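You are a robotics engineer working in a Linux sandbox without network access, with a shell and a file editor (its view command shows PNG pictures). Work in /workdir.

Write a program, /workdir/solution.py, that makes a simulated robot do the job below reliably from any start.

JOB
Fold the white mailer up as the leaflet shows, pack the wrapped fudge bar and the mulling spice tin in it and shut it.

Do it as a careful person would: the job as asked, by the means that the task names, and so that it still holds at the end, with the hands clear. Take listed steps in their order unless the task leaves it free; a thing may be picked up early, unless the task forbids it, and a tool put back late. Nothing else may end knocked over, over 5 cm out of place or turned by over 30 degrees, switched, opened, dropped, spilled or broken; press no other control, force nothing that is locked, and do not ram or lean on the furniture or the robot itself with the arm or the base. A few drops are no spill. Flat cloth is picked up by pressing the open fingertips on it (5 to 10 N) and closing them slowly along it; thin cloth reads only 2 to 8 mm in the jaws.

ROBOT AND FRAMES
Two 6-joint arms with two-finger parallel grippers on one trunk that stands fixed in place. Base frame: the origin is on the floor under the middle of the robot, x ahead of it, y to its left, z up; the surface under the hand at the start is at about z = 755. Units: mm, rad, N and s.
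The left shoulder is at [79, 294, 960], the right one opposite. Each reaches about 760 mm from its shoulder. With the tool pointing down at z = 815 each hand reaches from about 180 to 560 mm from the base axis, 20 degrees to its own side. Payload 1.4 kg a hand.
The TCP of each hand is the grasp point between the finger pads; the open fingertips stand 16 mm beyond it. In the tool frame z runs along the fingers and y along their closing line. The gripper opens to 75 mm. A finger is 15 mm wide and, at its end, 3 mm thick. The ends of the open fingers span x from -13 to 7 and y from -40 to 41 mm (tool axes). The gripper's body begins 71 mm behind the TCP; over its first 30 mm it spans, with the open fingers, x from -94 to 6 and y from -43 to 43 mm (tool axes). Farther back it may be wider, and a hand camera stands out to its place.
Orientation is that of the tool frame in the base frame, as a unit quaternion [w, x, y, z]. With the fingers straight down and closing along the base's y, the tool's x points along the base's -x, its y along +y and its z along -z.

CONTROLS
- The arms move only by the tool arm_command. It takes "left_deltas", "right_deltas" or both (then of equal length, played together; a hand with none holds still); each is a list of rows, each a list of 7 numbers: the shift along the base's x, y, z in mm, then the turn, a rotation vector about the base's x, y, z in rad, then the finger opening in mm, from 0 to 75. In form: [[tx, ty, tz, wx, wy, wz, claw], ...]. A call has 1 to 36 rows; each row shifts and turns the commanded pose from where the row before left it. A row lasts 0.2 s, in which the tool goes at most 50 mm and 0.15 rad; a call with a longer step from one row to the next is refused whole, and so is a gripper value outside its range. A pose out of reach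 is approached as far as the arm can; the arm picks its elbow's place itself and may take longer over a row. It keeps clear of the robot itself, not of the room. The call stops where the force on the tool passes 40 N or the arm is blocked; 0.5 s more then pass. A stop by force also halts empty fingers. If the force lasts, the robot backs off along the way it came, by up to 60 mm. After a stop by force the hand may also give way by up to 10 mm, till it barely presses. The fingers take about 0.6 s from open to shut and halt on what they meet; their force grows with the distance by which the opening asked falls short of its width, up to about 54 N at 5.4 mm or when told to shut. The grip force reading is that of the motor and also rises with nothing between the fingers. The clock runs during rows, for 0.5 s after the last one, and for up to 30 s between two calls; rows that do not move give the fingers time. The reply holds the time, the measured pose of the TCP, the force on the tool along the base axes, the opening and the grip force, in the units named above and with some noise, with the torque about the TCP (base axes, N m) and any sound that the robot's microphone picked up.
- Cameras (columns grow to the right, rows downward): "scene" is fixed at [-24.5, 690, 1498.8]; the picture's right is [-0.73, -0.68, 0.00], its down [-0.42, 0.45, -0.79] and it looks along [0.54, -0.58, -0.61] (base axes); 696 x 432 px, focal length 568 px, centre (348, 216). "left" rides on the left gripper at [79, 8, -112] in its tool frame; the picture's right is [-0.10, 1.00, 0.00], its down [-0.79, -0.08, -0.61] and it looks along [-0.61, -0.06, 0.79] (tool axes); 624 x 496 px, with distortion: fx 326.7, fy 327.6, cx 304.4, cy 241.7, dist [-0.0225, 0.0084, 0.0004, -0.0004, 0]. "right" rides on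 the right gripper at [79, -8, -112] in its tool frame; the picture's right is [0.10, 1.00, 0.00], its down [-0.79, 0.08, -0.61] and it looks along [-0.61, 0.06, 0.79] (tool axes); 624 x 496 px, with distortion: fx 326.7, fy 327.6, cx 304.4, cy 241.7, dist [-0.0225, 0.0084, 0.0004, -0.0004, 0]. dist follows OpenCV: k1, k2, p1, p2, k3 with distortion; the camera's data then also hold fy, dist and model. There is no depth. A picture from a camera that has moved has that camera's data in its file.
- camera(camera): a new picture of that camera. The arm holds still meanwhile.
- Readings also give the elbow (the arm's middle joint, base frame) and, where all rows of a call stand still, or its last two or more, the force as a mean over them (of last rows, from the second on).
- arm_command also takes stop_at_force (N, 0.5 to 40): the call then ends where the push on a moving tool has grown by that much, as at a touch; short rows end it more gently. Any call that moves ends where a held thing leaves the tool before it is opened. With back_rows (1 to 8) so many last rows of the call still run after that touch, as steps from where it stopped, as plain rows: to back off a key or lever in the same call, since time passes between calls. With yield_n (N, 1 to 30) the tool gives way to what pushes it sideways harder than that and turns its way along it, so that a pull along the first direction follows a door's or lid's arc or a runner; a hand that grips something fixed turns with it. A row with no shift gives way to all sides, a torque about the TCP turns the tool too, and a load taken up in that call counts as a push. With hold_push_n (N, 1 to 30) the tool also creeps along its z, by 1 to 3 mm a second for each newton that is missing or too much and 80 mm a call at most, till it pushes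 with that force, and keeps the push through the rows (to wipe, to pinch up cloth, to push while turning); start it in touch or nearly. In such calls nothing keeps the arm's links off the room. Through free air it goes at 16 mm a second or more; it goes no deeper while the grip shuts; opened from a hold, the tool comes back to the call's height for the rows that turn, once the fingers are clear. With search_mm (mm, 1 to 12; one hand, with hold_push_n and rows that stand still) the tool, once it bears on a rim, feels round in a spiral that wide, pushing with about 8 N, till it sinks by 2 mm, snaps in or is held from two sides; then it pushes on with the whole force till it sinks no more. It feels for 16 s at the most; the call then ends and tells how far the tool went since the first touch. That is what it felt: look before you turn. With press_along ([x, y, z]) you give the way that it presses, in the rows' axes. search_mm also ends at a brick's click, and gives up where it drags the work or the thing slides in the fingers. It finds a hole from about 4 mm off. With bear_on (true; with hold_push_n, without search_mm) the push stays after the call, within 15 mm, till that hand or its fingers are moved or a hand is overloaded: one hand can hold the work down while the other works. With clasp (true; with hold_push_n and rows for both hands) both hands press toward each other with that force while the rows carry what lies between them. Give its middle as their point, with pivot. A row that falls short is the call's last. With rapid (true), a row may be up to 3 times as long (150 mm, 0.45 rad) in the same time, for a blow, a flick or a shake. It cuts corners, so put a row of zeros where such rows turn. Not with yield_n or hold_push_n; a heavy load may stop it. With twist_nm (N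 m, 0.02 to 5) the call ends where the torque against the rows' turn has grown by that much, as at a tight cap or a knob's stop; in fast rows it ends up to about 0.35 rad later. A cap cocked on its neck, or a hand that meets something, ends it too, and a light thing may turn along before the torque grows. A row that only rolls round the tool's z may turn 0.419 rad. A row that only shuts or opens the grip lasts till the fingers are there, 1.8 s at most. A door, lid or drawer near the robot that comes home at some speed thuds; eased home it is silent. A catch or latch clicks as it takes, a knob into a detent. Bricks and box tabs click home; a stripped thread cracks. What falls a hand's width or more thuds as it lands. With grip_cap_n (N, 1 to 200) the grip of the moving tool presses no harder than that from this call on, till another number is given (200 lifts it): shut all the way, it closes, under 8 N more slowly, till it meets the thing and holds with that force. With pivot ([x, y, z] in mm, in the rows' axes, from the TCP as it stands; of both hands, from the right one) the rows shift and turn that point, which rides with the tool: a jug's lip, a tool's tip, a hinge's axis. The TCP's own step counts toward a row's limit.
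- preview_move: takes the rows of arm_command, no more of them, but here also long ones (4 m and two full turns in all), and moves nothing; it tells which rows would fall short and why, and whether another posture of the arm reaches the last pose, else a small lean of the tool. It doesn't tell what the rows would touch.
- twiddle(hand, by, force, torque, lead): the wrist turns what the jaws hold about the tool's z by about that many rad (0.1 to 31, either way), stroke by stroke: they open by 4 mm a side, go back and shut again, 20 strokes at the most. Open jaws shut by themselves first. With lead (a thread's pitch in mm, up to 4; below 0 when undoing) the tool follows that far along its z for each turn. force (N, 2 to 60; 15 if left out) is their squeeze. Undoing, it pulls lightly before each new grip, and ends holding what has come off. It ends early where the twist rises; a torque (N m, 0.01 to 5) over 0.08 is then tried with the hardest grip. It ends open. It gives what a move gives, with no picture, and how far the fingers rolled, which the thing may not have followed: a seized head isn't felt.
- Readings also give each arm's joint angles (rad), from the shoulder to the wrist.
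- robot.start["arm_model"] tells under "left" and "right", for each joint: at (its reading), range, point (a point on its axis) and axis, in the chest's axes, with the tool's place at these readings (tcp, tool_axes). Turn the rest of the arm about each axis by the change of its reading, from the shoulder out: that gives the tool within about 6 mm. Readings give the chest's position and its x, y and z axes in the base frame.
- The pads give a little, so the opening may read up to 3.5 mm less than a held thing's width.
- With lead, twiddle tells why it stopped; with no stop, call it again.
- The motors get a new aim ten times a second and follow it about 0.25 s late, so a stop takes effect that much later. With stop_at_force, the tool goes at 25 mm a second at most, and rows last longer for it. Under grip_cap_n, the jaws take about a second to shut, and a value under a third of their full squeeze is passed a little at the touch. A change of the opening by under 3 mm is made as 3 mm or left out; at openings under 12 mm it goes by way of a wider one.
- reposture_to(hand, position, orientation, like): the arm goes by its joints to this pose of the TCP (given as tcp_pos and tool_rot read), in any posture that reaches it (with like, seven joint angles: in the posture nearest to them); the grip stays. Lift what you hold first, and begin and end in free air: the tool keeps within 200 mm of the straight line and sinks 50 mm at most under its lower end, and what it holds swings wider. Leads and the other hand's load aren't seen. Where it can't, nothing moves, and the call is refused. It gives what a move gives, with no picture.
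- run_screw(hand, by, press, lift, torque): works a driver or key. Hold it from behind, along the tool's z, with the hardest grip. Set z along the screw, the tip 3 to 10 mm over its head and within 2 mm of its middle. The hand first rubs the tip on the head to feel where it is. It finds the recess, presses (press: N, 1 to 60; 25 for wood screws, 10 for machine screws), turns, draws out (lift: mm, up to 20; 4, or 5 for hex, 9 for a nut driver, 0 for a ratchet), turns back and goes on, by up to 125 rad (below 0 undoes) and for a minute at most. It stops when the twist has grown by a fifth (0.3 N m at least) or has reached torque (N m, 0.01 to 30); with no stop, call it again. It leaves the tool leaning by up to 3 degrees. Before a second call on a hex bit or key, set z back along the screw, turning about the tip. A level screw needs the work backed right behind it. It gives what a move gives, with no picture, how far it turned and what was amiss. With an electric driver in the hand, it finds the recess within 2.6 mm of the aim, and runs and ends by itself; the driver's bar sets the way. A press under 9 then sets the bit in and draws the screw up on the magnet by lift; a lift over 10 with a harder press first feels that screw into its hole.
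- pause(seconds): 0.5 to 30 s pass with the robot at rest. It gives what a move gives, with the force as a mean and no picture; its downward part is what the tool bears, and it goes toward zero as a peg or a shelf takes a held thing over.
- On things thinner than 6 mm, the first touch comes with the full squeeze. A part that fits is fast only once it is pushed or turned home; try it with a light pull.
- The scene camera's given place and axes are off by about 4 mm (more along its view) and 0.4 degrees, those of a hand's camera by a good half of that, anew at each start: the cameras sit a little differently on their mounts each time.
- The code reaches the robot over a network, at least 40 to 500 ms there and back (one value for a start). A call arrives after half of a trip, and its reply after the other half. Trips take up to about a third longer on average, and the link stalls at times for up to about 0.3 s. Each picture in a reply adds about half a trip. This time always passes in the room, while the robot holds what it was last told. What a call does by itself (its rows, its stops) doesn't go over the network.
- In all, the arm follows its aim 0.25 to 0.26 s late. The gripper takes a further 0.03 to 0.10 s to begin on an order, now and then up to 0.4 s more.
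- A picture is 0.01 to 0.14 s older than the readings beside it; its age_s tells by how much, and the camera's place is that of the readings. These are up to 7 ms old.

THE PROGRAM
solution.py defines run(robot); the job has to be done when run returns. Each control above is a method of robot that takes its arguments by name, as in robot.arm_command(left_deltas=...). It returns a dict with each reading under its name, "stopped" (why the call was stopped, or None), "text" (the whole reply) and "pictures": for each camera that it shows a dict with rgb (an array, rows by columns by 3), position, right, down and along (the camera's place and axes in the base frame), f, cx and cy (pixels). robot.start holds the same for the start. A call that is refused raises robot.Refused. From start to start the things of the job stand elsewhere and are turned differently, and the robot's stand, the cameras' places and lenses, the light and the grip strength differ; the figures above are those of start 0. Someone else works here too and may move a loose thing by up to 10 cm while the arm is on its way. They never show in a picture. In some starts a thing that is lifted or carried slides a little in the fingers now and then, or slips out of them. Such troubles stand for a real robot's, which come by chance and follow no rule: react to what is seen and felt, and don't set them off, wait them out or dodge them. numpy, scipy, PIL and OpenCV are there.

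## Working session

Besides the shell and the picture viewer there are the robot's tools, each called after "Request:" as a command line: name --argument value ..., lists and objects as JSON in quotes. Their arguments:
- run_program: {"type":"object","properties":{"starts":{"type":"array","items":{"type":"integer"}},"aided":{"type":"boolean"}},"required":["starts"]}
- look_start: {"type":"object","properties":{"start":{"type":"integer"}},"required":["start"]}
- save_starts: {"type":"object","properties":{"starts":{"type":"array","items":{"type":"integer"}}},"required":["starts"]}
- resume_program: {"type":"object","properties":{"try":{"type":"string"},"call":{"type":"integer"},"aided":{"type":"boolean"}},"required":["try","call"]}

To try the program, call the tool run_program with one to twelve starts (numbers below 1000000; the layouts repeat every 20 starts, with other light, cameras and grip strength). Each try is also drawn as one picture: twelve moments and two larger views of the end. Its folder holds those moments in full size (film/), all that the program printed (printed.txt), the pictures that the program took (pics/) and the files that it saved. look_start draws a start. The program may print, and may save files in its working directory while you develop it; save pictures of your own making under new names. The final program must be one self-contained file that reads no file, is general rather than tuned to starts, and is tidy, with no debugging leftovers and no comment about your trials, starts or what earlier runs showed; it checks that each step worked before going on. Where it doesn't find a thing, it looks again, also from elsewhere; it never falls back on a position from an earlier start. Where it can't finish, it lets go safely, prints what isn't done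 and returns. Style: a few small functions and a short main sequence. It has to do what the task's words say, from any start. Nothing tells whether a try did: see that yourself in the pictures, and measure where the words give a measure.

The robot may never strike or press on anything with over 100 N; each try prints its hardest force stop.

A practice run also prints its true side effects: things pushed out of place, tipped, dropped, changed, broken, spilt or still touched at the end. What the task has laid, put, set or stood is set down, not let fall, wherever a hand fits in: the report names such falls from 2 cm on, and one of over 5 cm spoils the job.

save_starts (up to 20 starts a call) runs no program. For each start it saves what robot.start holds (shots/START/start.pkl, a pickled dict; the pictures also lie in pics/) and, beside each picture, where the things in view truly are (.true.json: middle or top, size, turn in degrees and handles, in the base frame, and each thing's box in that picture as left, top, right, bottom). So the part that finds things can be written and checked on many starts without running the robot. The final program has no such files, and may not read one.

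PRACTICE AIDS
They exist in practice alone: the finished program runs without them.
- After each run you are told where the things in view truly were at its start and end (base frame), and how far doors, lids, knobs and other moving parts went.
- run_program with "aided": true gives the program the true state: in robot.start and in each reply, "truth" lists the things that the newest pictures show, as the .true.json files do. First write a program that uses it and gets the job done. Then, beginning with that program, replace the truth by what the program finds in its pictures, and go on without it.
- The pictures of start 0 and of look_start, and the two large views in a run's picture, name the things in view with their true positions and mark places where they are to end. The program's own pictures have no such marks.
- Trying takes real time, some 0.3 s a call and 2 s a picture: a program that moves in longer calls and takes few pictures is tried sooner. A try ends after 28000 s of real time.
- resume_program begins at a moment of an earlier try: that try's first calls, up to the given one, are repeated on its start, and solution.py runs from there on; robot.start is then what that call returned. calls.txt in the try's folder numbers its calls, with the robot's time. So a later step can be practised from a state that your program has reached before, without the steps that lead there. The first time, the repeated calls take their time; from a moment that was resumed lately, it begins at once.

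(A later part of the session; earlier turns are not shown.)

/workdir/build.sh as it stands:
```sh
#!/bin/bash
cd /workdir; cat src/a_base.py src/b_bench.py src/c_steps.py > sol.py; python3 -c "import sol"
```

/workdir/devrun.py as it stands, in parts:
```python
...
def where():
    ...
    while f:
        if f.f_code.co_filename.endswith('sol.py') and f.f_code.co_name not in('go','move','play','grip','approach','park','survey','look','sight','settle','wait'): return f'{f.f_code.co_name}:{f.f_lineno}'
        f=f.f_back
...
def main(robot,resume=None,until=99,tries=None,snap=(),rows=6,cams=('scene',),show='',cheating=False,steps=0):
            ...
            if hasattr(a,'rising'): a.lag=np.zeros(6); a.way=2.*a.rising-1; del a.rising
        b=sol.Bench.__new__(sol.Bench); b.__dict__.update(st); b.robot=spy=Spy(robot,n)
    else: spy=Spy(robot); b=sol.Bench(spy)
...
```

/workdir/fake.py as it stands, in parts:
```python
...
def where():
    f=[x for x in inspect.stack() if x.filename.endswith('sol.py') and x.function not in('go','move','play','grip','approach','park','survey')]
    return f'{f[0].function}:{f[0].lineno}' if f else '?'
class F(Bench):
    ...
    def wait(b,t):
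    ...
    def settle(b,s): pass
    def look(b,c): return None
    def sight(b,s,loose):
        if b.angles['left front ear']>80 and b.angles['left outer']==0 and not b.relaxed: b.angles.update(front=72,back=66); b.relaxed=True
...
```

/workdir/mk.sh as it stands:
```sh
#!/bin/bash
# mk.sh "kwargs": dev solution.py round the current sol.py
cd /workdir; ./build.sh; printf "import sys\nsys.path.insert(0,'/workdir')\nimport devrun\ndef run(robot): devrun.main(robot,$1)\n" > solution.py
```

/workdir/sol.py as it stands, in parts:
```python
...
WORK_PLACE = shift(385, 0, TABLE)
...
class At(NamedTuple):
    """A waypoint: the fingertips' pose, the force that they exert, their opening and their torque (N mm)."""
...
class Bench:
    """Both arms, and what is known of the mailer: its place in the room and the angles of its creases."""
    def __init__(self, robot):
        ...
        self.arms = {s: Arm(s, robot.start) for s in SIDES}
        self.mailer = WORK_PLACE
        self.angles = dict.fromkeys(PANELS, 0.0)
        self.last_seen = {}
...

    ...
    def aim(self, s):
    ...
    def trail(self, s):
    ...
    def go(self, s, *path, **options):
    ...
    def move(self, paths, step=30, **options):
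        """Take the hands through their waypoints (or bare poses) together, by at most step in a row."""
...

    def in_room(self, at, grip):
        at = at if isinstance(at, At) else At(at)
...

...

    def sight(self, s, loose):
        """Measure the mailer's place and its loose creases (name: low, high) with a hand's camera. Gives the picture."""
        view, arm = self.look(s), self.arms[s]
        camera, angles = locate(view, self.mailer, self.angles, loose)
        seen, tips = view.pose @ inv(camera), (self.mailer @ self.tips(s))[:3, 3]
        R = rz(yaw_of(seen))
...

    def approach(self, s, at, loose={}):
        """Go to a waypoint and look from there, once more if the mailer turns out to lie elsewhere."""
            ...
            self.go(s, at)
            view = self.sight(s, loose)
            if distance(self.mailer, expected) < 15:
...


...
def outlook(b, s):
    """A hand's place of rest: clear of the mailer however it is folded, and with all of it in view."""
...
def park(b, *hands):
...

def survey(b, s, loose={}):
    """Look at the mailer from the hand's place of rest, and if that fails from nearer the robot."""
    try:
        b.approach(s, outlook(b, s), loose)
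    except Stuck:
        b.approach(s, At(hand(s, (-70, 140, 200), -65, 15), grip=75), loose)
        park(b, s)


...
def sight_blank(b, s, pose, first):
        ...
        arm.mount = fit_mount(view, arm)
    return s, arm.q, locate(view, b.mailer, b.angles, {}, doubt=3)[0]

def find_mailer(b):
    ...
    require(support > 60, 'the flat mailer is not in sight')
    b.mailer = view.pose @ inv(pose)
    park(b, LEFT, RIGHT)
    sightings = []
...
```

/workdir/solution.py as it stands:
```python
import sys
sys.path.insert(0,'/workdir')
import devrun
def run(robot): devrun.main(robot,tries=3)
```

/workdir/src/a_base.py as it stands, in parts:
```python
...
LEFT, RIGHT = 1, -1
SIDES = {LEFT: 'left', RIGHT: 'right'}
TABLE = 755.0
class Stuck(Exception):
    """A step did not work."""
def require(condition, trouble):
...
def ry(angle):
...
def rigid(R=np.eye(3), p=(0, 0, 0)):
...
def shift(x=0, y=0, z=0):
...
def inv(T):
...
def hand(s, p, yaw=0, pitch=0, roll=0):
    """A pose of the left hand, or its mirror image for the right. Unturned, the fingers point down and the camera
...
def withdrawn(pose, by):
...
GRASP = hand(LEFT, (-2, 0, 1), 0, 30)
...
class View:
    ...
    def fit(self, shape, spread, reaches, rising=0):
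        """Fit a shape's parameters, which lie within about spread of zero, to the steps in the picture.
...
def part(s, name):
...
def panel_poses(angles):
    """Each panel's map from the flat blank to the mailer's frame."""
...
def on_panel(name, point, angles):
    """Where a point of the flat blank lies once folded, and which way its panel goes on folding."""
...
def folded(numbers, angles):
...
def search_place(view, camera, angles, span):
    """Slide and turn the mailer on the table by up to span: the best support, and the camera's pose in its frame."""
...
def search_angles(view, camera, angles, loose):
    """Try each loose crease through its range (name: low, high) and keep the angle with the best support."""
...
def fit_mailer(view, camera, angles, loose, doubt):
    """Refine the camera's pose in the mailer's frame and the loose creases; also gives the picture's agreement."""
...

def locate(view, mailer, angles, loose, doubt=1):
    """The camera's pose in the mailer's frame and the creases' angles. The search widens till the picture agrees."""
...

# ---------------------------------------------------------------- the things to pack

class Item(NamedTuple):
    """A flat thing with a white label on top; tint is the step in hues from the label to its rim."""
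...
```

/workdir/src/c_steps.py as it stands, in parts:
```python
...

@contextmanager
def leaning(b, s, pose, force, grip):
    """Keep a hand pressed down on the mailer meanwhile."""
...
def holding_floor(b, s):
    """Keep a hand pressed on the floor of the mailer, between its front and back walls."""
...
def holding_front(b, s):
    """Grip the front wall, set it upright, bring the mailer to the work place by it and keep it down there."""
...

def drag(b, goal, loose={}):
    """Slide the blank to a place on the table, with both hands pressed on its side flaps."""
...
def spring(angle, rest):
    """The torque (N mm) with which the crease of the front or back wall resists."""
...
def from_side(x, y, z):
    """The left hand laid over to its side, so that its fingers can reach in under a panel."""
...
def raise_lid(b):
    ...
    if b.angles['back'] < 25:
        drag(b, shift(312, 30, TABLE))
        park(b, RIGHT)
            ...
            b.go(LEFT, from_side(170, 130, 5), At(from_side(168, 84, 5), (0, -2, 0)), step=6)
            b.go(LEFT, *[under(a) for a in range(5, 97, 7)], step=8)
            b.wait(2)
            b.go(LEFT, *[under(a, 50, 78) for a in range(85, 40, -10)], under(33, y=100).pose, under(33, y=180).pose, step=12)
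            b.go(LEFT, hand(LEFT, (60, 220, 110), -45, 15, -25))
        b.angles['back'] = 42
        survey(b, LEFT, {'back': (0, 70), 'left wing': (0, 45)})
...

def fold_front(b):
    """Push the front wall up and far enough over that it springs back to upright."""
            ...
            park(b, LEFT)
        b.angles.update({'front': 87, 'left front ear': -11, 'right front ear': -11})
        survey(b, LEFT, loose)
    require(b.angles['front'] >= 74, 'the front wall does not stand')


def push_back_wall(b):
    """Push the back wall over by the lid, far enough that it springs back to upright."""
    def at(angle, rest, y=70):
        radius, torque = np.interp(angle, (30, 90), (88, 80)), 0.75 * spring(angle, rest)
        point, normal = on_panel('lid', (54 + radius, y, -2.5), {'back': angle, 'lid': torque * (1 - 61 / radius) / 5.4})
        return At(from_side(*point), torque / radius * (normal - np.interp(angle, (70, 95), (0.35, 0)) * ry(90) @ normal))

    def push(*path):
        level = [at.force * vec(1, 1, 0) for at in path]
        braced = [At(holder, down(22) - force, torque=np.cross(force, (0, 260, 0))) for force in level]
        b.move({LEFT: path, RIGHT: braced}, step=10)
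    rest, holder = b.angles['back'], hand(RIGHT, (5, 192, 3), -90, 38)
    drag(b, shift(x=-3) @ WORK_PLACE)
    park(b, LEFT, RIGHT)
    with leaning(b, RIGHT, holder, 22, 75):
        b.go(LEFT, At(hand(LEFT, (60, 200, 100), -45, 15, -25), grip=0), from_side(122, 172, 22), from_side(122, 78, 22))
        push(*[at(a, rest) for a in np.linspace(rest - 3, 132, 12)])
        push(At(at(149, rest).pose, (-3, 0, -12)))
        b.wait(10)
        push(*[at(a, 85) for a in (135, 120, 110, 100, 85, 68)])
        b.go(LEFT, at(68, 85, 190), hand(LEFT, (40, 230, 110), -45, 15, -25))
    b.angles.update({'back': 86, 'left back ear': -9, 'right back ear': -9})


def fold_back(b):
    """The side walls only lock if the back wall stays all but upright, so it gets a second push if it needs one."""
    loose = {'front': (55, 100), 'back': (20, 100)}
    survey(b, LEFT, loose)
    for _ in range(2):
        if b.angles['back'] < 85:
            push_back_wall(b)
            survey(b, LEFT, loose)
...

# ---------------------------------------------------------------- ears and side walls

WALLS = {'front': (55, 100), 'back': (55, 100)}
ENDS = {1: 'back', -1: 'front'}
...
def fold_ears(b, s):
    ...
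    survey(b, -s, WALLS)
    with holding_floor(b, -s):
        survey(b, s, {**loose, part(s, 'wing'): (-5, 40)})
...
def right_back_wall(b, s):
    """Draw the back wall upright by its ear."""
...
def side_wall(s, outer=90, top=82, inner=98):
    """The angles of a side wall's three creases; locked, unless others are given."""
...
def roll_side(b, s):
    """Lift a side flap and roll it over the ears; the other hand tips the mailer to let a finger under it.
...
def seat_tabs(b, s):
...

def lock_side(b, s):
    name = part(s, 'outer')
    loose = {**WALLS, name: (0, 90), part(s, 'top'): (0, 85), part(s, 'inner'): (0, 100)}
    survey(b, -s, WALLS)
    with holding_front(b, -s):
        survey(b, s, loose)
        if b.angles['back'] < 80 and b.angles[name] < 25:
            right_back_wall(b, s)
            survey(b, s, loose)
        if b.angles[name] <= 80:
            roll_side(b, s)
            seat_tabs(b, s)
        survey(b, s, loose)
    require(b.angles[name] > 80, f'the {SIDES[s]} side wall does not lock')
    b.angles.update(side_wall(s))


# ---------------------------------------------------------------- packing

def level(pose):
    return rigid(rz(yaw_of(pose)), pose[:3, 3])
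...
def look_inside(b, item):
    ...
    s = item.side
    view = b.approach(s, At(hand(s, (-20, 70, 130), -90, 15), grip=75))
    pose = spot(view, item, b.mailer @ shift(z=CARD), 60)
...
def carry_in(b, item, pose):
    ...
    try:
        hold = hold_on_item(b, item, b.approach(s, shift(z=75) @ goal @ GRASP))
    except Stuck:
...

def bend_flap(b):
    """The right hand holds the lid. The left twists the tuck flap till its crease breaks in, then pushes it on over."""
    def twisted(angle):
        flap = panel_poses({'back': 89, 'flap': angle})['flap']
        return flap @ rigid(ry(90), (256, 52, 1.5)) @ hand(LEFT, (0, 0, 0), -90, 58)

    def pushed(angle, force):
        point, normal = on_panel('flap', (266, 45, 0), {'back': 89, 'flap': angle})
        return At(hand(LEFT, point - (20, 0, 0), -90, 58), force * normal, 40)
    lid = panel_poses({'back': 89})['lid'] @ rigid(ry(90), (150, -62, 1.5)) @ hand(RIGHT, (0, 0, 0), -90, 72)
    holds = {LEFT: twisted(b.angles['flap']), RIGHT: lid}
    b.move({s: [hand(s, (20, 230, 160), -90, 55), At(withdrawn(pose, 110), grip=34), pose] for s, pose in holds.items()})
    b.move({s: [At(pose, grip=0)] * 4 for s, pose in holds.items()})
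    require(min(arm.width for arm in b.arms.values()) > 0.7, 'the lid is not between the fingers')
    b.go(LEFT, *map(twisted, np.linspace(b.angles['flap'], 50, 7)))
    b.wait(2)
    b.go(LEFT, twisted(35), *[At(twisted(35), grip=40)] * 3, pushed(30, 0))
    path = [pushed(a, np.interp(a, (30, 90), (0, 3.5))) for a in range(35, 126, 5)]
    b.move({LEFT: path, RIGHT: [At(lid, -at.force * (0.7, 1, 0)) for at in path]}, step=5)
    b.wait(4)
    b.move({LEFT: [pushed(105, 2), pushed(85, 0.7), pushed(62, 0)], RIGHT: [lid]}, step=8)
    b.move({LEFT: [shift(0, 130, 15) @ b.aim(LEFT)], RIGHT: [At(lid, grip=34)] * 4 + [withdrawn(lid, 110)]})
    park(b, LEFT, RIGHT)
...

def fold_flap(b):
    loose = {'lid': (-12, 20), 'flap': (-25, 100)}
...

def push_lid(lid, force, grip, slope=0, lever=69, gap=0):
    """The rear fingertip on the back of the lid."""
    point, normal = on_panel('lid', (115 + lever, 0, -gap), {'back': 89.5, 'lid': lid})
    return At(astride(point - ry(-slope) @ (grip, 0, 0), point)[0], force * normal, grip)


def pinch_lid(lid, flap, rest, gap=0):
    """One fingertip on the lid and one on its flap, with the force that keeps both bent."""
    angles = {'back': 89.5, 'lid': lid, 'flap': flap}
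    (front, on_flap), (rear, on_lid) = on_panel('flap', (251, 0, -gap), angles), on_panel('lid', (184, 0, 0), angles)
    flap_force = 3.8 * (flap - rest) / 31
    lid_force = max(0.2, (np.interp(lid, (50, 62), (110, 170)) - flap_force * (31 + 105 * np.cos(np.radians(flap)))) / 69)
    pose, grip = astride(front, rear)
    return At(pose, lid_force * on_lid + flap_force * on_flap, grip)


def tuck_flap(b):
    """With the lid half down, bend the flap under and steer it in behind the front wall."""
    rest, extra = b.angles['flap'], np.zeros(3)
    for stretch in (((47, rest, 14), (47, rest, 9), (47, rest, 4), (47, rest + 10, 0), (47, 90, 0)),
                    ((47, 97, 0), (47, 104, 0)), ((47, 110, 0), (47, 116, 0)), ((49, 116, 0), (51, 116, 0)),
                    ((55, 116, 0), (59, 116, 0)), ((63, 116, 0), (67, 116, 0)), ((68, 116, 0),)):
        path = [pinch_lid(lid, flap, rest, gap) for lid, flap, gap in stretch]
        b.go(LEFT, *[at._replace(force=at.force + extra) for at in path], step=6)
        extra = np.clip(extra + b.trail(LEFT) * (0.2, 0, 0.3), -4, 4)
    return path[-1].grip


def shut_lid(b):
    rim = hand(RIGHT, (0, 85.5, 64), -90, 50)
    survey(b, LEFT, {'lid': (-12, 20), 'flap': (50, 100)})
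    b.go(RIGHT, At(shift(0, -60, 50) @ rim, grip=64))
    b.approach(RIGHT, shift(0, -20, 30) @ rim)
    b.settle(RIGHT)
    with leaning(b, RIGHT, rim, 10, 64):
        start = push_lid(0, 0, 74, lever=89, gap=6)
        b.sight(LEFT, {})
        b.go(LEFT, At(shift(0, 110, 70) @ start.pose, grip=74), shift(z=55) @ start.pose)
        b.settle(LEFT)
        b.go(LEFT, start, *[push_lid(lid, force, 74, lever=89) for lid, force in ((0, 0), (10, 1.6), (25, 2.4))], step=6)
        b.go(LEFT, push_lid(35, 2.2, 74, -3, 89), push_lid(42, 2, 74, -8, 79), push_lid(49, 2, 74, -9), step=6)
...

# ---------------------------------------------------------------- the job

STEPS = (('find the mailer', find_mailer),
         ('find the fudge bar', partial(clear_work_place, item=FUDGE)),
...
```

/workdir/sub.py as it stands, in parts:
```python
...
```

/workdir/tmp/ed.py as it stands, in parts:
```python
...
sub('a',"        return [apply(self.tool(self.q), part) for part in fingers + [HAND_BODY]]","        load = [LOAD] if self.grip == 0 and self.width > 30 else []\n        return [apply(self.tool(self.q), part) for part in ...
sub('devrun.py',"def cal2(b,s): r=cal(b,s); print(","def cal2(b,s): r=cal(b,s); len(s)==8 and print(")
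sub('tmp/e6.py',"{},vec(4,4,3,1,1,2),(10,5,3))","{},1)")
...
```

```bash
cd /workdir; python3 - <<'E'
from sub import *
between('a',"def locate(","\n\n# ---------------------------------------------------------------- the things",'''def locate(view, mailer, shapes, loose, doubt=1):
    """The camera's pose in the mailer's frame and the creases' angles, beginning with each of the shapes that it may
    have. The search widens till the picture agrees."""
    guess, fits = inv(mailer) @ view.pose, []
    for span, enough in ((0, 0.82), (32, 0.65), (128, 0.5)):
        for angles in shapes:
            camera = search_place(view, guess, angles, span)[1] if span else guess
            fits.append(fit_mailer(view, camera, angles, loose, doubt))
            if loose:
                camera = fits[-1][0]
                fits.append(fit_mailer(view, camera, search_angles(view, camera, angles, loose), loose, doubt))
        *best, agreement = max(fits, key=lambda fit: fit[2])
        if agreement > enough:
            return best
    raise Stuck('the mailer is not in sight')
''')
sub('b','''    def sight(self, s, loose):
        """Measure the mailer's place and its loose creases (name: low, high) with a hand's camera. Gives the picture."""
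        view, arm = self.look(s), self.arms[s]
        camera, angles = locate(view, self.mailer, self.angles, loose)
''','''    def sight(self, s, loose, shapes=({},)):
        """Measure the mailer's place and its loose creases (name: low, high) with a hand's camera; gives the picture.
        Each of the shapes tells angles that it may have in place of the known ones."""
        view, arm = self.look(s), self.arms[s]
        camera, angles = locate(view, self.mailer, [{**self.angles, **shape} for shape in shapes], loose)
''')
sub('b',"def approach(self, s, at, loose={}):","def approach(self, s, at, loose={}, shapes=({},)):")
sub('b',"view = self.sight(s, loose)","view = self.sight(s, loose, shapes)")
sub('b',"def survey(b, s, loose={}):","def survey(b, s, loose={}, shapes=({},)):")
sub('b',"b.approach(s, outlook(b, s), loose)","b.approach(s, outlook(b, s), loose, shapes)")
sub('b',"-65, 15), grip=75), loose)","-65, 15), grip=75), loose, shapes)")
sub('b',"locate(view, b.mailer, b.angles, {}, doubt=3)","locate(view, b.mailer, [b.angles], {}, doubt=3)")
sub('b',"        self.mailer = WORK_PLACE\n","        self.mailer = self.first_place = WORK_PLACE\n")
sub('b',"    b.mailer = view.pose @ inv(pose)\n","    b.mailer = b.first_place = view.pose @ inv(pose)\n")
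sub('b','''    def in_room(self''','''    def steer(self, paths, limit=5):
        """Take the hands through their waypoints two at a time, and push the harder the more they are held back.
        paths maps a hand to its waypoints and to the axes along which it makes up for that."""
        extra = {s: np.zeros(3) for s in paths}
        for k in range(0, len(paths[LEFT][0]), 2):
            self.move({s: [at._replace(force=at.force + extra[s]) for at in path[k:k + 2]]
                       for s, (path, _) in paths.items()}, step=6)
            for s, (_, axes) in paths.items():
                extra[s] = np.clip(extra[s] + 0.2 * self.trail(s) * axes, -limit, limit)

    def in_room(self''')
between('c',"def lock_side(","\n\n# ---------------------------------------------------------------- packing",'''def lock_side(b, s):
    name = part(s, 'outer')
    loose, shapes = {**WALLS, name: (0, 92)}, (side_wall(s), side_wall(s, 51, 45, 66), side_wall(s, 0, 0, 0))

    def locked():
        return b.angles[name] > 80 and b.angles[part(s, 'top')] > 80
    survey(b, -s, WALLS)
    with holding_front(b, -s):
        survey(b, s, loose, shapes)
        if b.angles['back'] < 80 and b.angles[name] < 25:
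            right_back_wall(b, s)
            survey(b, s, loose)
        if not locked():
            roll_side(b, s)
            seat_tabs(b, s)
            survey(b, s, loose, shapes)
    require(locked(), f'the {SIDES[s]} side wall does not lock')
    b.angles.update(side_wall(s))
''')
# ears are held by the front wall
between('c',"@contextmanager\ndef holding_floor","@contextmanager\ndef holding_front","")
sub('c',"with holding_floor(b, -s):","with holding_front(b, -s):")
sub('c',"drag(b, shift(312, 30, TABLE))","drag(b, short_of_leaflet(b, 312, 30, 22))")
sub('c',"def drag(b, goal",'''def short_of_leaflet(b, x, y, beyond):
    """A place for the mailer that lies only so far beyond its first one, behind which the leaflet stands."""
    return shift(min(x, b.first_place[0, 3] + beyond), y, TABLE)


def drag(b, goal''')
sub('c',"""range(5, 97, 7)], step=8)
            b.wait(2)""","""range(5, 97, 7)], step=8)
            b.wait(8)""")
sub('c',"b.angles['back'] = 42","b.angles['back'] = 45")
sub('c',"""        b.angles.update({'front': 87, 'left front ear': -11, 'right front ear': -11})
        survey(b, LEFT, loose)
""","""        b.angles.update({'front': 87, **dict.fromkeys(ears_of('front'), -8)})
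        survey(b, LEFT, {**loose, **ears_of('front')})
""")
sub('c',"def fold_front(b):",'''def ears_of(wall):
    """A wall's ears get bent back a little as it is folded."""
    return {part(s, wall + ' ear'): (-18, 3) for s in SIDES}


def fold_front(b):''')
between('c',"def push_back_wall(","\n\n# ---------------------------------------------------------------- ears and side",'''def push_back_wall(b):
    """Push the back wall over by the lid, far enough that it springs back to upright."""
    def at(angle, rest, y=70):
        radius, torque = np.interp(angle, (90, 125), (90, 80)), 0.75 * spring(angle, rest)
        point, normal = on_panel('lid', (54 + radius, y, -2.5), {'back': angle, 'lid': torque * (1 - 61 / radius) / 5.4})
        return At(from_side(*point), torque / radius * (normal - np.interp(angle, (70, 95), (0.35, 0)) * ry(90) @ normal))
    rest = b.angles['back']
    drag(b, short_of_leaflet(b, 382, 0, 92))
    park(b, LEFT, RIGHT)
    with leaning(b, RIGHT, hand(RIGHT, (5, 178, 3), -90, 38), 22, 75):
        b.go(LEFT, At(hand(LEFT, (60, 200, 100), -45, 15, -25), grip=0), from_side(116, 172, 22), from_side(116, 78, 22))
        for angles in np.split(np.linspace(rest - 3, 132, 12), 4):
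            b.go(LEFT, *[at(a, rest) for a in angles], step=8)
            b.wait(2)
        b.go(LEFT, At(at(149, rest).pose, (-3, 0, -12)))
        b.wait(10)
        b.go(LEFT, *[at(a, 85) for a in (135, 120, 110, 100, 85, 68)], step=10)
        b.go(LEFT, at(68, 85, 190), hand(LEFT, (40, 230, 110), -45, 15, -25))
    b.angles.update({'back': 86, **dict.fromkeys(ears_of('back'), -8)})


def fold_back(b):
    """The side walls only lock if the back wall stays all but upright, so it gets a second push if it needs one."""
    loose = {'front': (55, 100), 'back': (20, 100)}
    survey(b, LEFT, loose)
    for _ in range(2):
        if b.angles['back'] < 85:
            push_back_wall(b)
            survey(b, LEFT, {**loose, **ears_of('back')}, ({}, {'back': 50}))
    require(b.angles['back'] >= 80, 'the back wall does not stand')
''')
sub('c',"view = b.approach(s, At(hand(s, (-20, 70, 130), -90, 15), grip=75))","view = b.approach(s, At(hand(s, (-20, 70, 130), -90, 15), grip=75), PLAY)")
sub('c',"b.approach(s, shift(z=75) @ goal @ GRASP))","b.approach(s, shift(z=75) @ goal @ GRASP, PLAY))")
sub('c',"def level(pose):","PLAY = {'front': (87, 90), 'lid': (-3, 4)}\n\n\ndef level(pose):")
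between('c',"def bend_flap(","def fold_flap(",'''def bend_flap(b):
    """The right hand holds the lid while the left pushes the tuck flap over."""
    def at(angle, force, gap=0):
        point, normal = on_panel('flap', (267, 35, -gap), {'back': 89, 'flap': angle})
        return At(hand(LEFT, point, -90, 58), force * normal, 0)
    rest = b.angles['flap']
    lid = panel_poses({'back': 89})['lid'] @ rigid(ry(90), (150, -62, 1.5)) @ hand(RIGHT, (0, 0, 0), -90, 72)
    b.go(RIGHT, hand(RIGHT, (20, 230, 160), -90, 55), At(withdrawn(lid, 110), grip=34), lid)
    b.grip(RIGHT, 0, rows=4)
    require(b.arms[RIGHT].width > 0.7, 'the lid is not between the fingers')
    b.go(LEFT, At(hand(LEFT, (60, 170, 230), -90, 55), grip=0), at(0, 0, 20).pose @ shift(z=-50), at(0, 0, 20), at(rest, 0, 8))
    b.settle(LEFT)
    path = [at(a, np.interp(a - rest, (0, 30, 100), (0, 2, 3.5)), 1.5) for a in np.linspace(rest, 135, 20)]
    b.steer({LEFT: (path, (1, 0, 1)), RIGHT: ([At(lid, -at.force * (1, 0, 0)) for at in path], (1, 0, 0))})
    b.wait(6)
    b.move({LEFT: [at(115, 2.5), at(95, 1), at(75, 0), at(65, 0, 5)], RIGHT: [lid] * 2}, step=8)
    b.move({LEFT: [shift(0, 130, 15) @ b.aim(LEFT)], RIGHT: [At(lid, grip=34)] * 4 + [withdrawn(lid, 110)]})
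    park(b, LEFT, RIGHT)
    b.angles['flap'] = 78


''')
between('c',"def push_lid(","\n\n# ---------------------------------------------------------------- the job",'''def push_lid(lid, force, grip, slope=0, lever=69, gap=0):
    """The rear fingertip on the back of the lid."""
    point, normal = on_panel('lid', (115 + lever, 0, -gap), {'back': 89.5, 'lid': lid})
    return At(astride(point - ry(-slope) @ (grip, 0, 0), point)[0], force * normal, grip)


def pinch_lid(lid, flap, rest, gap=0):
    """One fingertip on the lid and one on its flap, with the force that keeps both bent."""
    angles = {'back': 89.5, 'lid': lid, 'flap': flap}
    (front, on_flap), (rear, on_lid) = on_panel('flap', (251, 0, -gap), angles), on_panel('lid', (184, 0, 0), angles)
    flap_force = 3.8 * (flap - rest) / 31
    lid_force = max(0.2, (np.interp(lid, (45, 68), (80, 170)) - flap_force * (31 + 105 * np.cos(np.radians(flap)))) / 69)
    pose, grip = astride(front, rear)
    return At(pose, lid_force * on_lid + flap_force * on_flap, grip)


def bend_lid(b):
    """Push the lid well over, so that it stays a third shut and the fingers can get astride it and its flap."""
    rest = b.angles['lid']
    start = push_lid(rest, 0, 0, lever=88, gap=10)
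    b.go(LEFT, At(shift(0, 110, 70) @ start.pose, grip=0), shift(z=55) @ start.pose)
    b.settle(LEFT)
    b.go(LEFT, start, step=10)
    path = [push_lid(a, np.interp(a - rest, (0, 20, 50), (0, 1.6, 2.6)), 0, 0, 88, 1.5) for a in np.linspace(rest, 60, 12)]
    b.steer({LEFT: (path, (1, 0, 1)), RIGHT: ([At(b.aim(RIGHT), b.arms[RIGHT].push[0])] * 12, (0, 0, 0))}, 3)
    b.wait(8)
    b.go(LEFT, push_lid(45, 1, 0, 0, 88), push_lid(30, 0, 0, 0, 88, 5), step=8)
    b.go(LEFT, shift(z=50) @ b.aim(LEFT))
    b.angles['lid'] = 33


def tuck_flap(b):
    """With the lid half down, bend the flap under and steer it in behind the front wall. Gives the fingers' opening."""
    rest, lid = b.angles['flap'], np.clip(b.angles['lid'] + 8, 47, 56)
    start = push_lid(b.angles['lid'], 0, 74, -10, 72, 4)
    b.go(LEFT, At(shift(0, 60, 70) @ start.pose, grip=74), shift(z=45) @ start.pose)
    b.settle(LEFT)
    b.go(LEFT, start, push_lid(lid, 1, 74, -9), step=6)
    path = [pinch_lid(lid, rest, rest, gap) for gap in (9, 4)]
    path += [pinch_lid(lid, flap, rest) for flap in np.linspace(rest + 6, 116, 6)]
    path += [pinch_lid(a, 116, rest) for a in (*np.linspace(lid + 2, 68, 7), 68)]
    b.steer({LEFT: (path, (1, 0, 1.5))}, 4)
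    return path[-1].grip


def shut_lid(b):
    rim = hand(RIGHT, (0, 85.5, 64), -90, 50)
    loose, shapes = {'lid': (-12, 92), 'flap': (50, 120)}, ({}, {'lid': 10, 'flap': 78})
    survey(b, LEFT, loose, shapes)
    if b.angles['lid'] <= 84:
        b.go(RIGHT, At(shift(0, -60, 50) @ rim, grip=64))
        b.approach(RIGHT, shift(0, -20, 30) @ rim)
        b.settle(RIGHT)
        with leaning(b, RIGHT, rim, 17, 64):
            survey(b, LEFT, loose)
            if b.angles['lid'] < 25:
                bend_lid(b)
                survey(b, LEFT, loose)
            require(b.angles['lid'] >= 25, 'the lid does not bend')
            grip = tuck_flap(b)
            b.go(LEFT, *[push_lid(lid, force, grip + 3.1 * k, slope) for k, (lid, force, slope) in enumerate(
                ((70, 4, 26), (72, 4, 18), (74, 4, 11), (77, 4, 5), (80, 4, 0), (85, 5, -2), (91, 8, -4)))], step=6)
            b.wait(5)
            b.go(LEFT, b.aim(LEFT), shift(z=50) @ b.aim(LEFT))
            park(b, LEFT)
        b.angles.update(lid=90, flap=89)
        survey(b, LEFT, loose, shapes)
    require(b.angles['lid'] > 84, 'the lid does not stay shut')
''')
sub('c',"    b.steer({LEFT: (path, (1, 0, 1)), RIGHT: ([At(b.aim(RIGHT), b.arms[RIGHT].push[0])] * 12, (0, 0, 0))}, 3)","    b.steer({LEFT: (path, (1, 0, 1))}, 3)")
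sub('devrun.py',"'settle','wait')","'settle','wait','steer')")
sub('devrun.py',"        b=sol.Bench.__new__(sol.Bench); b.__dict__.update(st);","        b=sol.Bench.__new__(sol.Bench); b.first_place=sol.WORK_PLACE; b.__dict__.update(st);")
sub('fake.py',"def sight(b,s,loose):","def sight(b,s,loose,shapes=0):")
sub('fake.py',"'park','survey')","'park','survey','steer')")
E
./build.sh; python3 fake.py r 2 0 5; python3 clr.py "" 15 | cut -c1-230
```

```text
start 2 calls 324 rows 2034
  limits; find_mailer:803R J4:4
start 0 calls 315 rows 1988
  limits
start 5 calls 324 rows 2050
  limits
start 15
   raise_lid:922 L J5/stand 21
   raise_lid:924 L J5/stand 20; L fin+1/left wing 1; L fin-1/left wing 4
   drag:863 L fin+1/left back ear 1; L fin+1/left wing -11; L fin-1/left back ear 1; L body/left wing -16; L fin-1/left wing -10; L body/lid 2
   drag:865 L fin+1/left wing -10; L fin-1/left wing -10; L body/lid 2; L body/left wing -16
   push_back_wall:983 L J5/stand 13; L fin-1/left wing -4; L body/left wing -8
   push_back_wall:985 L fin-1/left wing -11; L body/left wing -8; L J5/stand 22; L fin+1/left wing -12
   push_back_wall:989 L fin+1/left wing -9; L fin-1/left wing 3
   push_back_wall:990 L fin+1/left wing -2; L fin-1/left wing 0
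   holding_front:834 R fin+1/front 0; R fin-1/front 0; L fin+1/front 0; L fin-1/front 0
   holding_front:837 R fin-1/front 0; R fin+1/front 0; L fin+1/front 0; L fin-1/front 0
   holding_front:839 R fin+1/front 0; R fin-1/front 0; L fin+1/front 0; L fin-1/front 0
   flatten_wing:1018 L fin+1/left wing -1; L fin-1/left wing 0
   flatten_wing:1019 L fin+1/left wing 1; L fin-1/left wing -4
   flatten_wing:1022 L fin+1/left wing 2; L fin-1/left wing -2
   fold_ear:1040 L fin+1/left wing -7; L fin-1/left wing 4; L body/left wing 1; R fin+1/right back ear 3; R fin-1/right back ear 5
   fold_ear:1043 L fin+1/left wing -4; L fin-1/left back ear 4; L body/left wing 2; R fin+1/right back ear 6; R fin-1/right back ear 6
   fold_ear:1045 L body/left wing 4
   holding_front:842 R fin+1/front 0; R fin-1/front 0; L fin+1/front 0; L fin-1/front 0
   right_back_wall:1075 L body/lid 2; L body/flap 3; L body/left wing 3
   right_back_wall:1076 L body/lid 2; L body/flap 3; L body/left wing 3
   roll_side:1102 R fin+1/front 0; R fin-1/front 0; L fin+1/front 0; L fin-1/front 0
   roll_side:1104 R fin+1/front 0; R fin-1/front 0; L fin+1/front 0; L fin-1/front 0
   seat_tabs:1118 L fin+1/left inner -5; L fin-1/left inner -6; R fin+1/right inner -6; R fin-1/right inner -4
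   seat_tabs:1120 L fin+1/left front ear 5; L fin+1/left inner -3; L fin-1/left inner -6; R fin+1/right inner -6; R fin-1/right front ear 5; R fin-1/right inner -4
   seat_tabs:1123 L fin+1/left front ear 5; L fin+1/left inner -2; L fin-1/left front ear 5; L fin-1/left inner -4; R fin+1/right front ear 5; R fin+1/right inner -4; R fin-1/right front ear 5; R fin-1/right inner -2
   seat_tabs:1124 L fin+1/left front ear 2; L fin+1/left inner -5; L fin-1/left front ear 3; L fin-1/left inner -8; R fin+1/right front ear 3; R fin+1/right inner -7; R fin-1/right front ear 2; R fin-1/right inner -7
   set_down:1246 L fin+1/left front ear 4; L fin+1/left top 1; L fin+1/left inner 1; R fin-1/right front ear 3; R fin-1/right outer 5; R fin-1/right top 0; R fin-1/right inner 0
   set_down:1247 L fin+1/left top 4; L fin+1/left inner 4; R fin-1/right top 2; R fin-1/right inner 3
   bend_flap:1310 R body/right wing 5
   bend_flap:1311 R fin+1/lid 0; R fin+1/right wing 0; R fin-1/lid 0; R fin-1/right wing -1; R body/right wing 5
   bend_flap:1313 L fin-1/flap 2
   bend_flap:1316 L fin+1/flap 2; L fin-1/flap 2; R fin+1/lid 0; R fin+1/right wing 0; R fin-1/lid 0; R fin-1/right wing -1; R body/right wing 5
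   bend_flap:1318 R fin+1/lid 0; R fin+1/right wing 0; R fin-1/lid 0; R fin-1/right wing -1; R body/right wing 5
   bend_flap:1319 R body/right wing 5
   fold_wing:1349 L fin-1/left wing 4; R fin+1/right wing 4
   fold_wing:1351 L fin-1/left wing -3; L fin+1/left wing 2; R fin+1/right wing -3; R fin-1/right wing 2
   fold_wing:1353 L fin+1/left wing -3; L fin+1/lid 0; L body/left wing -10; L fin+1/flap 1; L fin-1/flap 2; R fin-1/right wing -3; R fin-1/lid 0; R body/right wing -10; R fin+1/flap 2; R fin-1/flap 1
   fold_wing:1355 L fin+1/lid 2; L fin+1/left wing 2; L body/left wing -4; R fin-1/lid 2; R fin-1/right wing 2; R body/right wing -4
   bend_lid:1391 L fin-1/lid 5; L fin-1/flap 5
   bend_lid:1393 L fin+1/lid 5; L fin+1/flap -10; L fin-1/lid 5; L fin-1/flap -6; L body/flap 5
   bend_lid:1395 L fin+1/flap -9; L fin-1/flap -5
   tuck_flap:1406 L fin+1/lid 1
   tuck_flap:1410 L fin+1/lid -6; L fin-1/flap -6; L fin+1/flap -9
   shut_lid:1429 L fin+1/flap -12; L fin+1/lid -12; L body/lid -8; L body/flap -8
   shut_lid:1432 L fin+1/lid -11; L fin+1/flap -9; L body/lid -8; L body/flap -8
```

```bash
cd /workdir; ./mk.sh "tries=3"; cp -r src src_067
```

```text
(no output)
```

Request:
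run_program --starts '[105,113,120,135,138,139,136,134,132,102]' --aided true

```text
start 105: the program ran to its end; ended at 1268 s after 591 calls; force stops 2, the hardest at 40 N; side effects: none; picture: runs/067_start105/film.png
truly, at the start (base frame, mm): white mailer middle [375.0, 130.0, 756.0], turned -90.0 degrees; wrapped fudge bar middle [511.0, 474.0, 764.0], turned -93.0 degrees; white mailer inside top [379.0, 130.0, 758.0], turned -90.0 degrees; mulling spice tin middle [544.0, -192.0, 764.0], turned -44.0 degrees; white mailer left inner wall middle [375.0, 316.0, 756.0], turned to 0.0 degrees (shut 90.0, open 0.0); white mailer left wall top middle [375.0, 283.0, 756.0], turned to 0.0 degrees (shut 90.0, open 0.0); white mailer left front ear middle [292.0, 239.0, 756.0], turned to -0.0 degrees (shut 90.0, open 0.0); white mailer left outer wall middle [375.0, 249.0, 756.0], turned to -0.0 degrees (shut 90.0, open 0.0); white mailer right inner wall middle [375.0, -56.0, 756.0], turned to 0.0 degrees (shut 90.0, open 0.0); white mailer right wall top middle [375.0, -23.0, 756.0], turned to 0.0 degrees (shut 90.0, open 0.0); white mailer left back ear middle [458.0, 239.0, 756.0], turned to 0.0 degrees (shut 90.0, open 0.0)
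truly, at the end (base frame, mm): white mailer middle [311.0, 5.0, 756.0], turned -61.0 degrees; white mailer left wall top middle [270.0, 79.0, 818.0], turned to 81.4 degrees (shut 90.0, open 0.0); white mailer left lid wing middle [276.0, 71.0, 793.0], turned to 93.7 degrees (shut 90.0, open 0.0); white mailer left outer wall middle [269.0, 82.0, 787.0], turned to 89.6 degrees (shut 90.0, open 0.0); white mailer right lid wing middle [348.0, -62.0, 793.0], turned to 91.2 degrees (shut 90.0, open 0.0); white mailer left inner wall middle [272.0, 76.0, 789.0], turned to 97.8 degrees (shut 90.0, open 0.0); white mailer right front ear middle [325.0, -85.0, 786.0], turned to 88.1 degrees (shut 90.0, open 0.0); white mailer right back ear middle [377.0, -56.0, 785.0], turned to 90.4 degrees (shut 90.0, open 0.0); white mailer right inner wall middle [400.0, -159.0, 757.0], turned to 0.4 degrees (shut 90.0, open 0.0); white mailer right outer wall middle [368.0, -100.0, 757.0], turned to 0.2 degrees (shut 90.0, open 0.0); white mailer lid middle [311.0, 5.0, 815.0], turned to 91.3 degrees (shut 90.0, open 0.0); white mailer tuck flap middle [266.0, -20.0, 786.0], turned to 88.2 degrees (shut 90.0, open 0.0); white mailer front wall middle [263.0, -21.0, 787.0], turned to 89.3 degrees (shut 90.0, open 0.0); white mailer back wall middle [358.0, 30.0, 787.0], turned to 91.1 degrees (shut 90.0, open 0.0)
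truly, parts that move: white mailer left inner wall turns from 90 (shut) to 0 (open) degrees: 0 at the start, 0 to 107.4 on the way, 97.8 at the end; white mailer left wall top turns from 90 (shut) to 0 (open) degrees: 0 at the start, -0.1 to 92.8 on the way, 81.4 at the end; white mailer left front ear turns from 90 (shut) to 0 (open) degrees: -0 at the start, -28.7 to 150.3 on the way, 89.5 at the end; white mailer left outer wall turns from 90 (shut) to 0 (open) degrees: -0 at the start, -0.1 to 90.1 on the way, 89.6 at the end; white mailer right inner wall turns from 90 (shut) to 0 (open) degrees: 0 at the start, 0 to 1.7 on the way, 0.4 at the end; white mailer right wall top turns from 90 (shut) to 0 (open) degrees: 0 at the start, -1 to 1.7 on the way, 0.5 at the end; white mailer left back ear turns from 90 (shut) to 0 (open) degrees: 0 at the start, -33.7 to 142.3 on the way, 89.5 at the end; white mailer right outer wall turns from 90 (shut) to 0 (open) degrees: -0 at the start, -2 to 8 on the way, 0.2 at the end
all done

start 113: the program ran to its end; ended at 931 s after 496 calls; force stops 2, the hardest at 40 N; side effects: none; picture: runs/067_start113/film.png
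truly, at the start (base frame, mm): white mailer middle [425.0, 30.0, 756.0], turned -90.0 degrees; wrapped fudge bar middle [556.0, 348.0, 764.0], turned -9.0 degrees; white mailer inside top [429.0, 30.0, 758.0], turned -90.0 degrees; mulling spice tin middle [565.0, -311.0, 764.0], turned -96.0 degrees; white mailer left inner wall middle [425.0, 216.0, 756.0], turned to 0.0 degrees (shut 90.0, open 0.0); white mailer right inner wall middle [425.0, -156.0, 756.0], turned to 0.0 degrees (shut 90.0, open 0.0); white mailer left wall top middle [425.0, 183.0, 756.0], turned to 0.0 degrees (shut 90.0, open 0.0); white mailer left front ear middle [342.0, 139.0, 756.0], turned to -0.0 degrees (shut 90.0, open 0.0); white mailer right wall top middle [425.0, -123.0, 756.0], turned to 0.0 degrees (shut 90.0, open 0.0); white mailer right front ear middle [342.0, -79.0, 756.0], turned to -0.0 degrees (shut 90.0, open 0.0); white mailer left outer wall middle [425.0, 149.0, 756.0], turned to -0.0 degrees (shut 90.0, open 0.0)
truly, at the end (base frame, mm): white mailer middle [332.0, 2.0, 756.0], turned -63.0 degrees; wrapped fudge bar middle [321.0, 30.0, 767.0], turned 28.0 degrees; white mailer inside top [336.0, 4.0, 758.0], turned -63.0 degrees; mulling spice tin middle [352.0, -24.0, 767.0], turned -153.0 degrees; white mailer right lid wing middle [389.0, -56.0, 868.0], turned to 90.4 degrees (shut 90.0, open 0.0); white mailer left lid wing middle [320.0, 81.0, 868.0], turned to 92.6 degrees (shut 90.0, open 0.0); white mailer tuck flap middle [345.0, 8.0, 923.0], turned to 80.1 degrees (shut 90.0, open 0.0); white mailer lid middle [374.0, 23.0, 870.0], turned to 5.0 degrees (shut 90.0, open 0.0); white mailer left wall top middle [294.0, 78.0, 818.0], turned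 to 80.2 degrees (shut 90.0, open 0.0); white mailer right front ear middle [342.0, -87.0, 786.0], turned to 93.3 degrees (shut 90.0, open 0.0); white mailer right back ear middle [397.0, -60.0, 785.0], turned to 90.5 degrees (shut 90.0, open 0.0); white mailer right wall top middle [401.0, -135.0, 757.0], turned to 0.9 degrees (shut 90.0, open 0.0); white mailer right inner wall middle [416.0, -164.0, 757.0], turned to 0.2 degrees (shut 90.0, open 0.0); white mailer right outer wall middle [386.0, -104.0, 756.0], turned to -0.0 degrees (shut 90.0, open 0.0); white mailer left inner wall middle [296.0, 75.0, 789.0], turned to 99.0 degrees (shut 90.0, open 0.0); white mailer left outer wall middle [293.0, 81.0, 787.0], turned to 89.6 degrees (shut 90.0, open 0.0)
truly, parts that move: white mailer left inner wall turns from 90 (shut) to 0 (open) degrees: 0 at the start, 0 to 111.1 on the way, 99 at the end; white mailer right inner wall turns from 90 (shut) to 0 (open) degrees: 0 at the start, 0 to 2.8 on the way, 0.2 at the end; white mailer left wall top turns from 90 (shut) to 0 (open) degrees: 0 at the start, -0.2 to 91.5 on the way, 80.2 at the end; white mailer left front ear turns from 90 (shut) to 0 (open) degrees: -0 at the start, -24.7 to 162.2 on the way, 89.5 at the end; white mailer right wall top turns from 90 (shut) to 0 (open) degrees: 0 at the start, -0.9 to 2.9 on the way, 0.9 at the end; white mailer right front ear turns from 90 (shut) to 0 (open) degrees: -0 at the start, -24.7 to 157.2 on the way, 93.3 at the end; white mailer left outer wall turns from 90 (shut) to 0 (open) degrees: -0 at the start, -0.5 to 90 on the way, 89.6 at the end; white mailer right outer wall turns from 90 (shut) to 0 (open) degrees: -0 at the start, -1.3 to 7.9 on the way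, -0 at the end
FAILED 15 shut the lid

start 120: the program ran to its end; ended at 934 s after 482 calls; force stops 0; side effects: none; picture: runs/067_start120/film.png
truly, at the start (base frame, mm): white mailer middle [425.0, 80.0, 756.0], turned -90.0 degrees; wrapped fudge bar middle [578.0, 449.0, 764.0], turned -136.0 degrees; white mailer inside top [429.0, 80.0, 758.0], turned -90.0 degrees; mulling spice tin middle [589.0, -283.0, 764.0], turned -66.0 degrees; white mailer left front ear middle [342.0, 189.0, 756.0], turned to -0.0 degrees (shut 90.0, open 0.0); white mailer left wall top middle [425.0, 233.0, 756.0], turned to 0.0 degrees (shut 90.0, open 0.0); white mailer left outer wall middle [425.0, 199.0, 756.0], turned to -0.0 degrees (shut 90.0, open 0.0); white mailer left inner wall middle [425.0, 266.0, 756.0], turned to 0.0 degrees (shut 90.0, open 0.0); white mailer front wall middle [341.0, 80.0, 756.0], turned to 0.0 degrees (shut 90.0, open 0.0); white mailer left back ear middle [508.0, 189.0, 756.0], turned to 0.0 degrees (shut 90.0, open 0.0); white mailer back wall middle [510.0, 80.0, 756.0], turned to -0.0 degrees (shut 90.0, open 0.0); white mailer right front ear middle [342.0, -29.0, 756.0], turned to -0.0 degrees (shut 90.0, open 0.0); white mailer left lid wing middle [593.0, 179.0, 756.0], turned to 0.0 degrees (shut 90.0, open 0.0); white mailer right outer wall middle [425.0, -39.0, 756.0], turned to -0.0 degrees (shut 90.0, open 0.0); white mailer lid middle [592.0, 80.0, 756.0], turned to -0.0 degrees (shut 90.0, open 0.0); white mailer right back ear middle [508.0, -29.0, 756.0], turned to 0.0 degrees (shut 90.0, open 0.0)
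truly, at the end (base frame, mm): white mailer middle [378.0, 5.0, 756.0], turned -87.0 degrees; white mailer left wall top middle [374.0, 90.0, 818.0], turned to 82.7 degrees (shut 90.0, open 0.0); white mailer right wall top middle [382.0, -80.0, 818.0], turned to 83.6 degrees (shut 90.0, open 0.0); white mailer left lid wing middle [376.0, 81.0, 793.0], turned to 92.4 degrees (shut 90.0, open 0.0); white mailer left outer wall middle [374.0, 94.0, 787.0], turned to 89.6 degrees (shut 90.0, open 0.0); white mailer left inner wall middle [374.0, 87.0, 788.0], turned to 96.6 degrees (shut 90.0, open 0.0); white mailer right lid wing middle [383.0, -72.0, 793.0], turned to 89.1 degrees (shut 90.0, open 0.0); white mailer right outer wall middle [382.0, -83.0, 787.0], turned to 89.6 degrees (shut 90.0, open 0.0); white mailer right inner wall middle [382.0, -76.0, 788.0], turned to 95.7 degrees (shut 90.0, open 0.0); white mailer lid middle [379.0, 5.0, 815.0], turned to 91.4 degrees (shut 90.0, open 0.0); white mailer tuck flap middle [327.0, 3.0, 786.0], turned to 88.2 degrees (shut 90.0, open 0.0); white mailer front wall middle [324.0, 3.0, 787.0], turned to 89.3 degrees (shut 90.0, open 0.0); white mailer back wall middle [432.0, 8.0, 787.0], turned to 91.1 degrees (shut 90.0, open 0.0)
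truly, parts that move: white mailer left front ear turns from 90 (shut) to 0 (open) degrees: -0 at the start, -29.2 to 156.1 on the way, 89.5 at the end; white mailer left wall top turns from 90 (shut) to 0 (open) degrees: 0 at the start, -0.2 to 96.2 on the way, 82.7 at the end; white mailer left outer wall turns from 90 (shut) to 0 (open) degrees: -0 at the start, -0.4 to 90.2 on the way, 89.6 at the end; white mailer left inner wall turns from 90 (shut) to 0 (open) degrees: 0 at the start, 0 to 109.7 on the way, 96.6 at the end; white mailer front wall turns from 90 (shut) to 0 (open) degrees: 0 at the start, 0 to 149 on the way, 89.3 at the end; white mailer left back ear turns from 90 (shut) to 0 (open) degrees: 0 at the start, -28.8 to 150.3 on the way, 89.5 at the end; white mailer back wall turns from 90 (shut) to 0 (open) degrees: -0 at the start, -0.2 to 148.6 on the way, 91.1 at the end; white mailer right front ear turns from 90 (shut) to 0 (open) degrees: -0 at the start, -29.2 to 159.1 on the way, 89.7 at the end
all done

start 135: the program ran to its end; ended at 1040 s after 535 calls; force stops 0; side effects: none; picture: runs/067_start135/film.png
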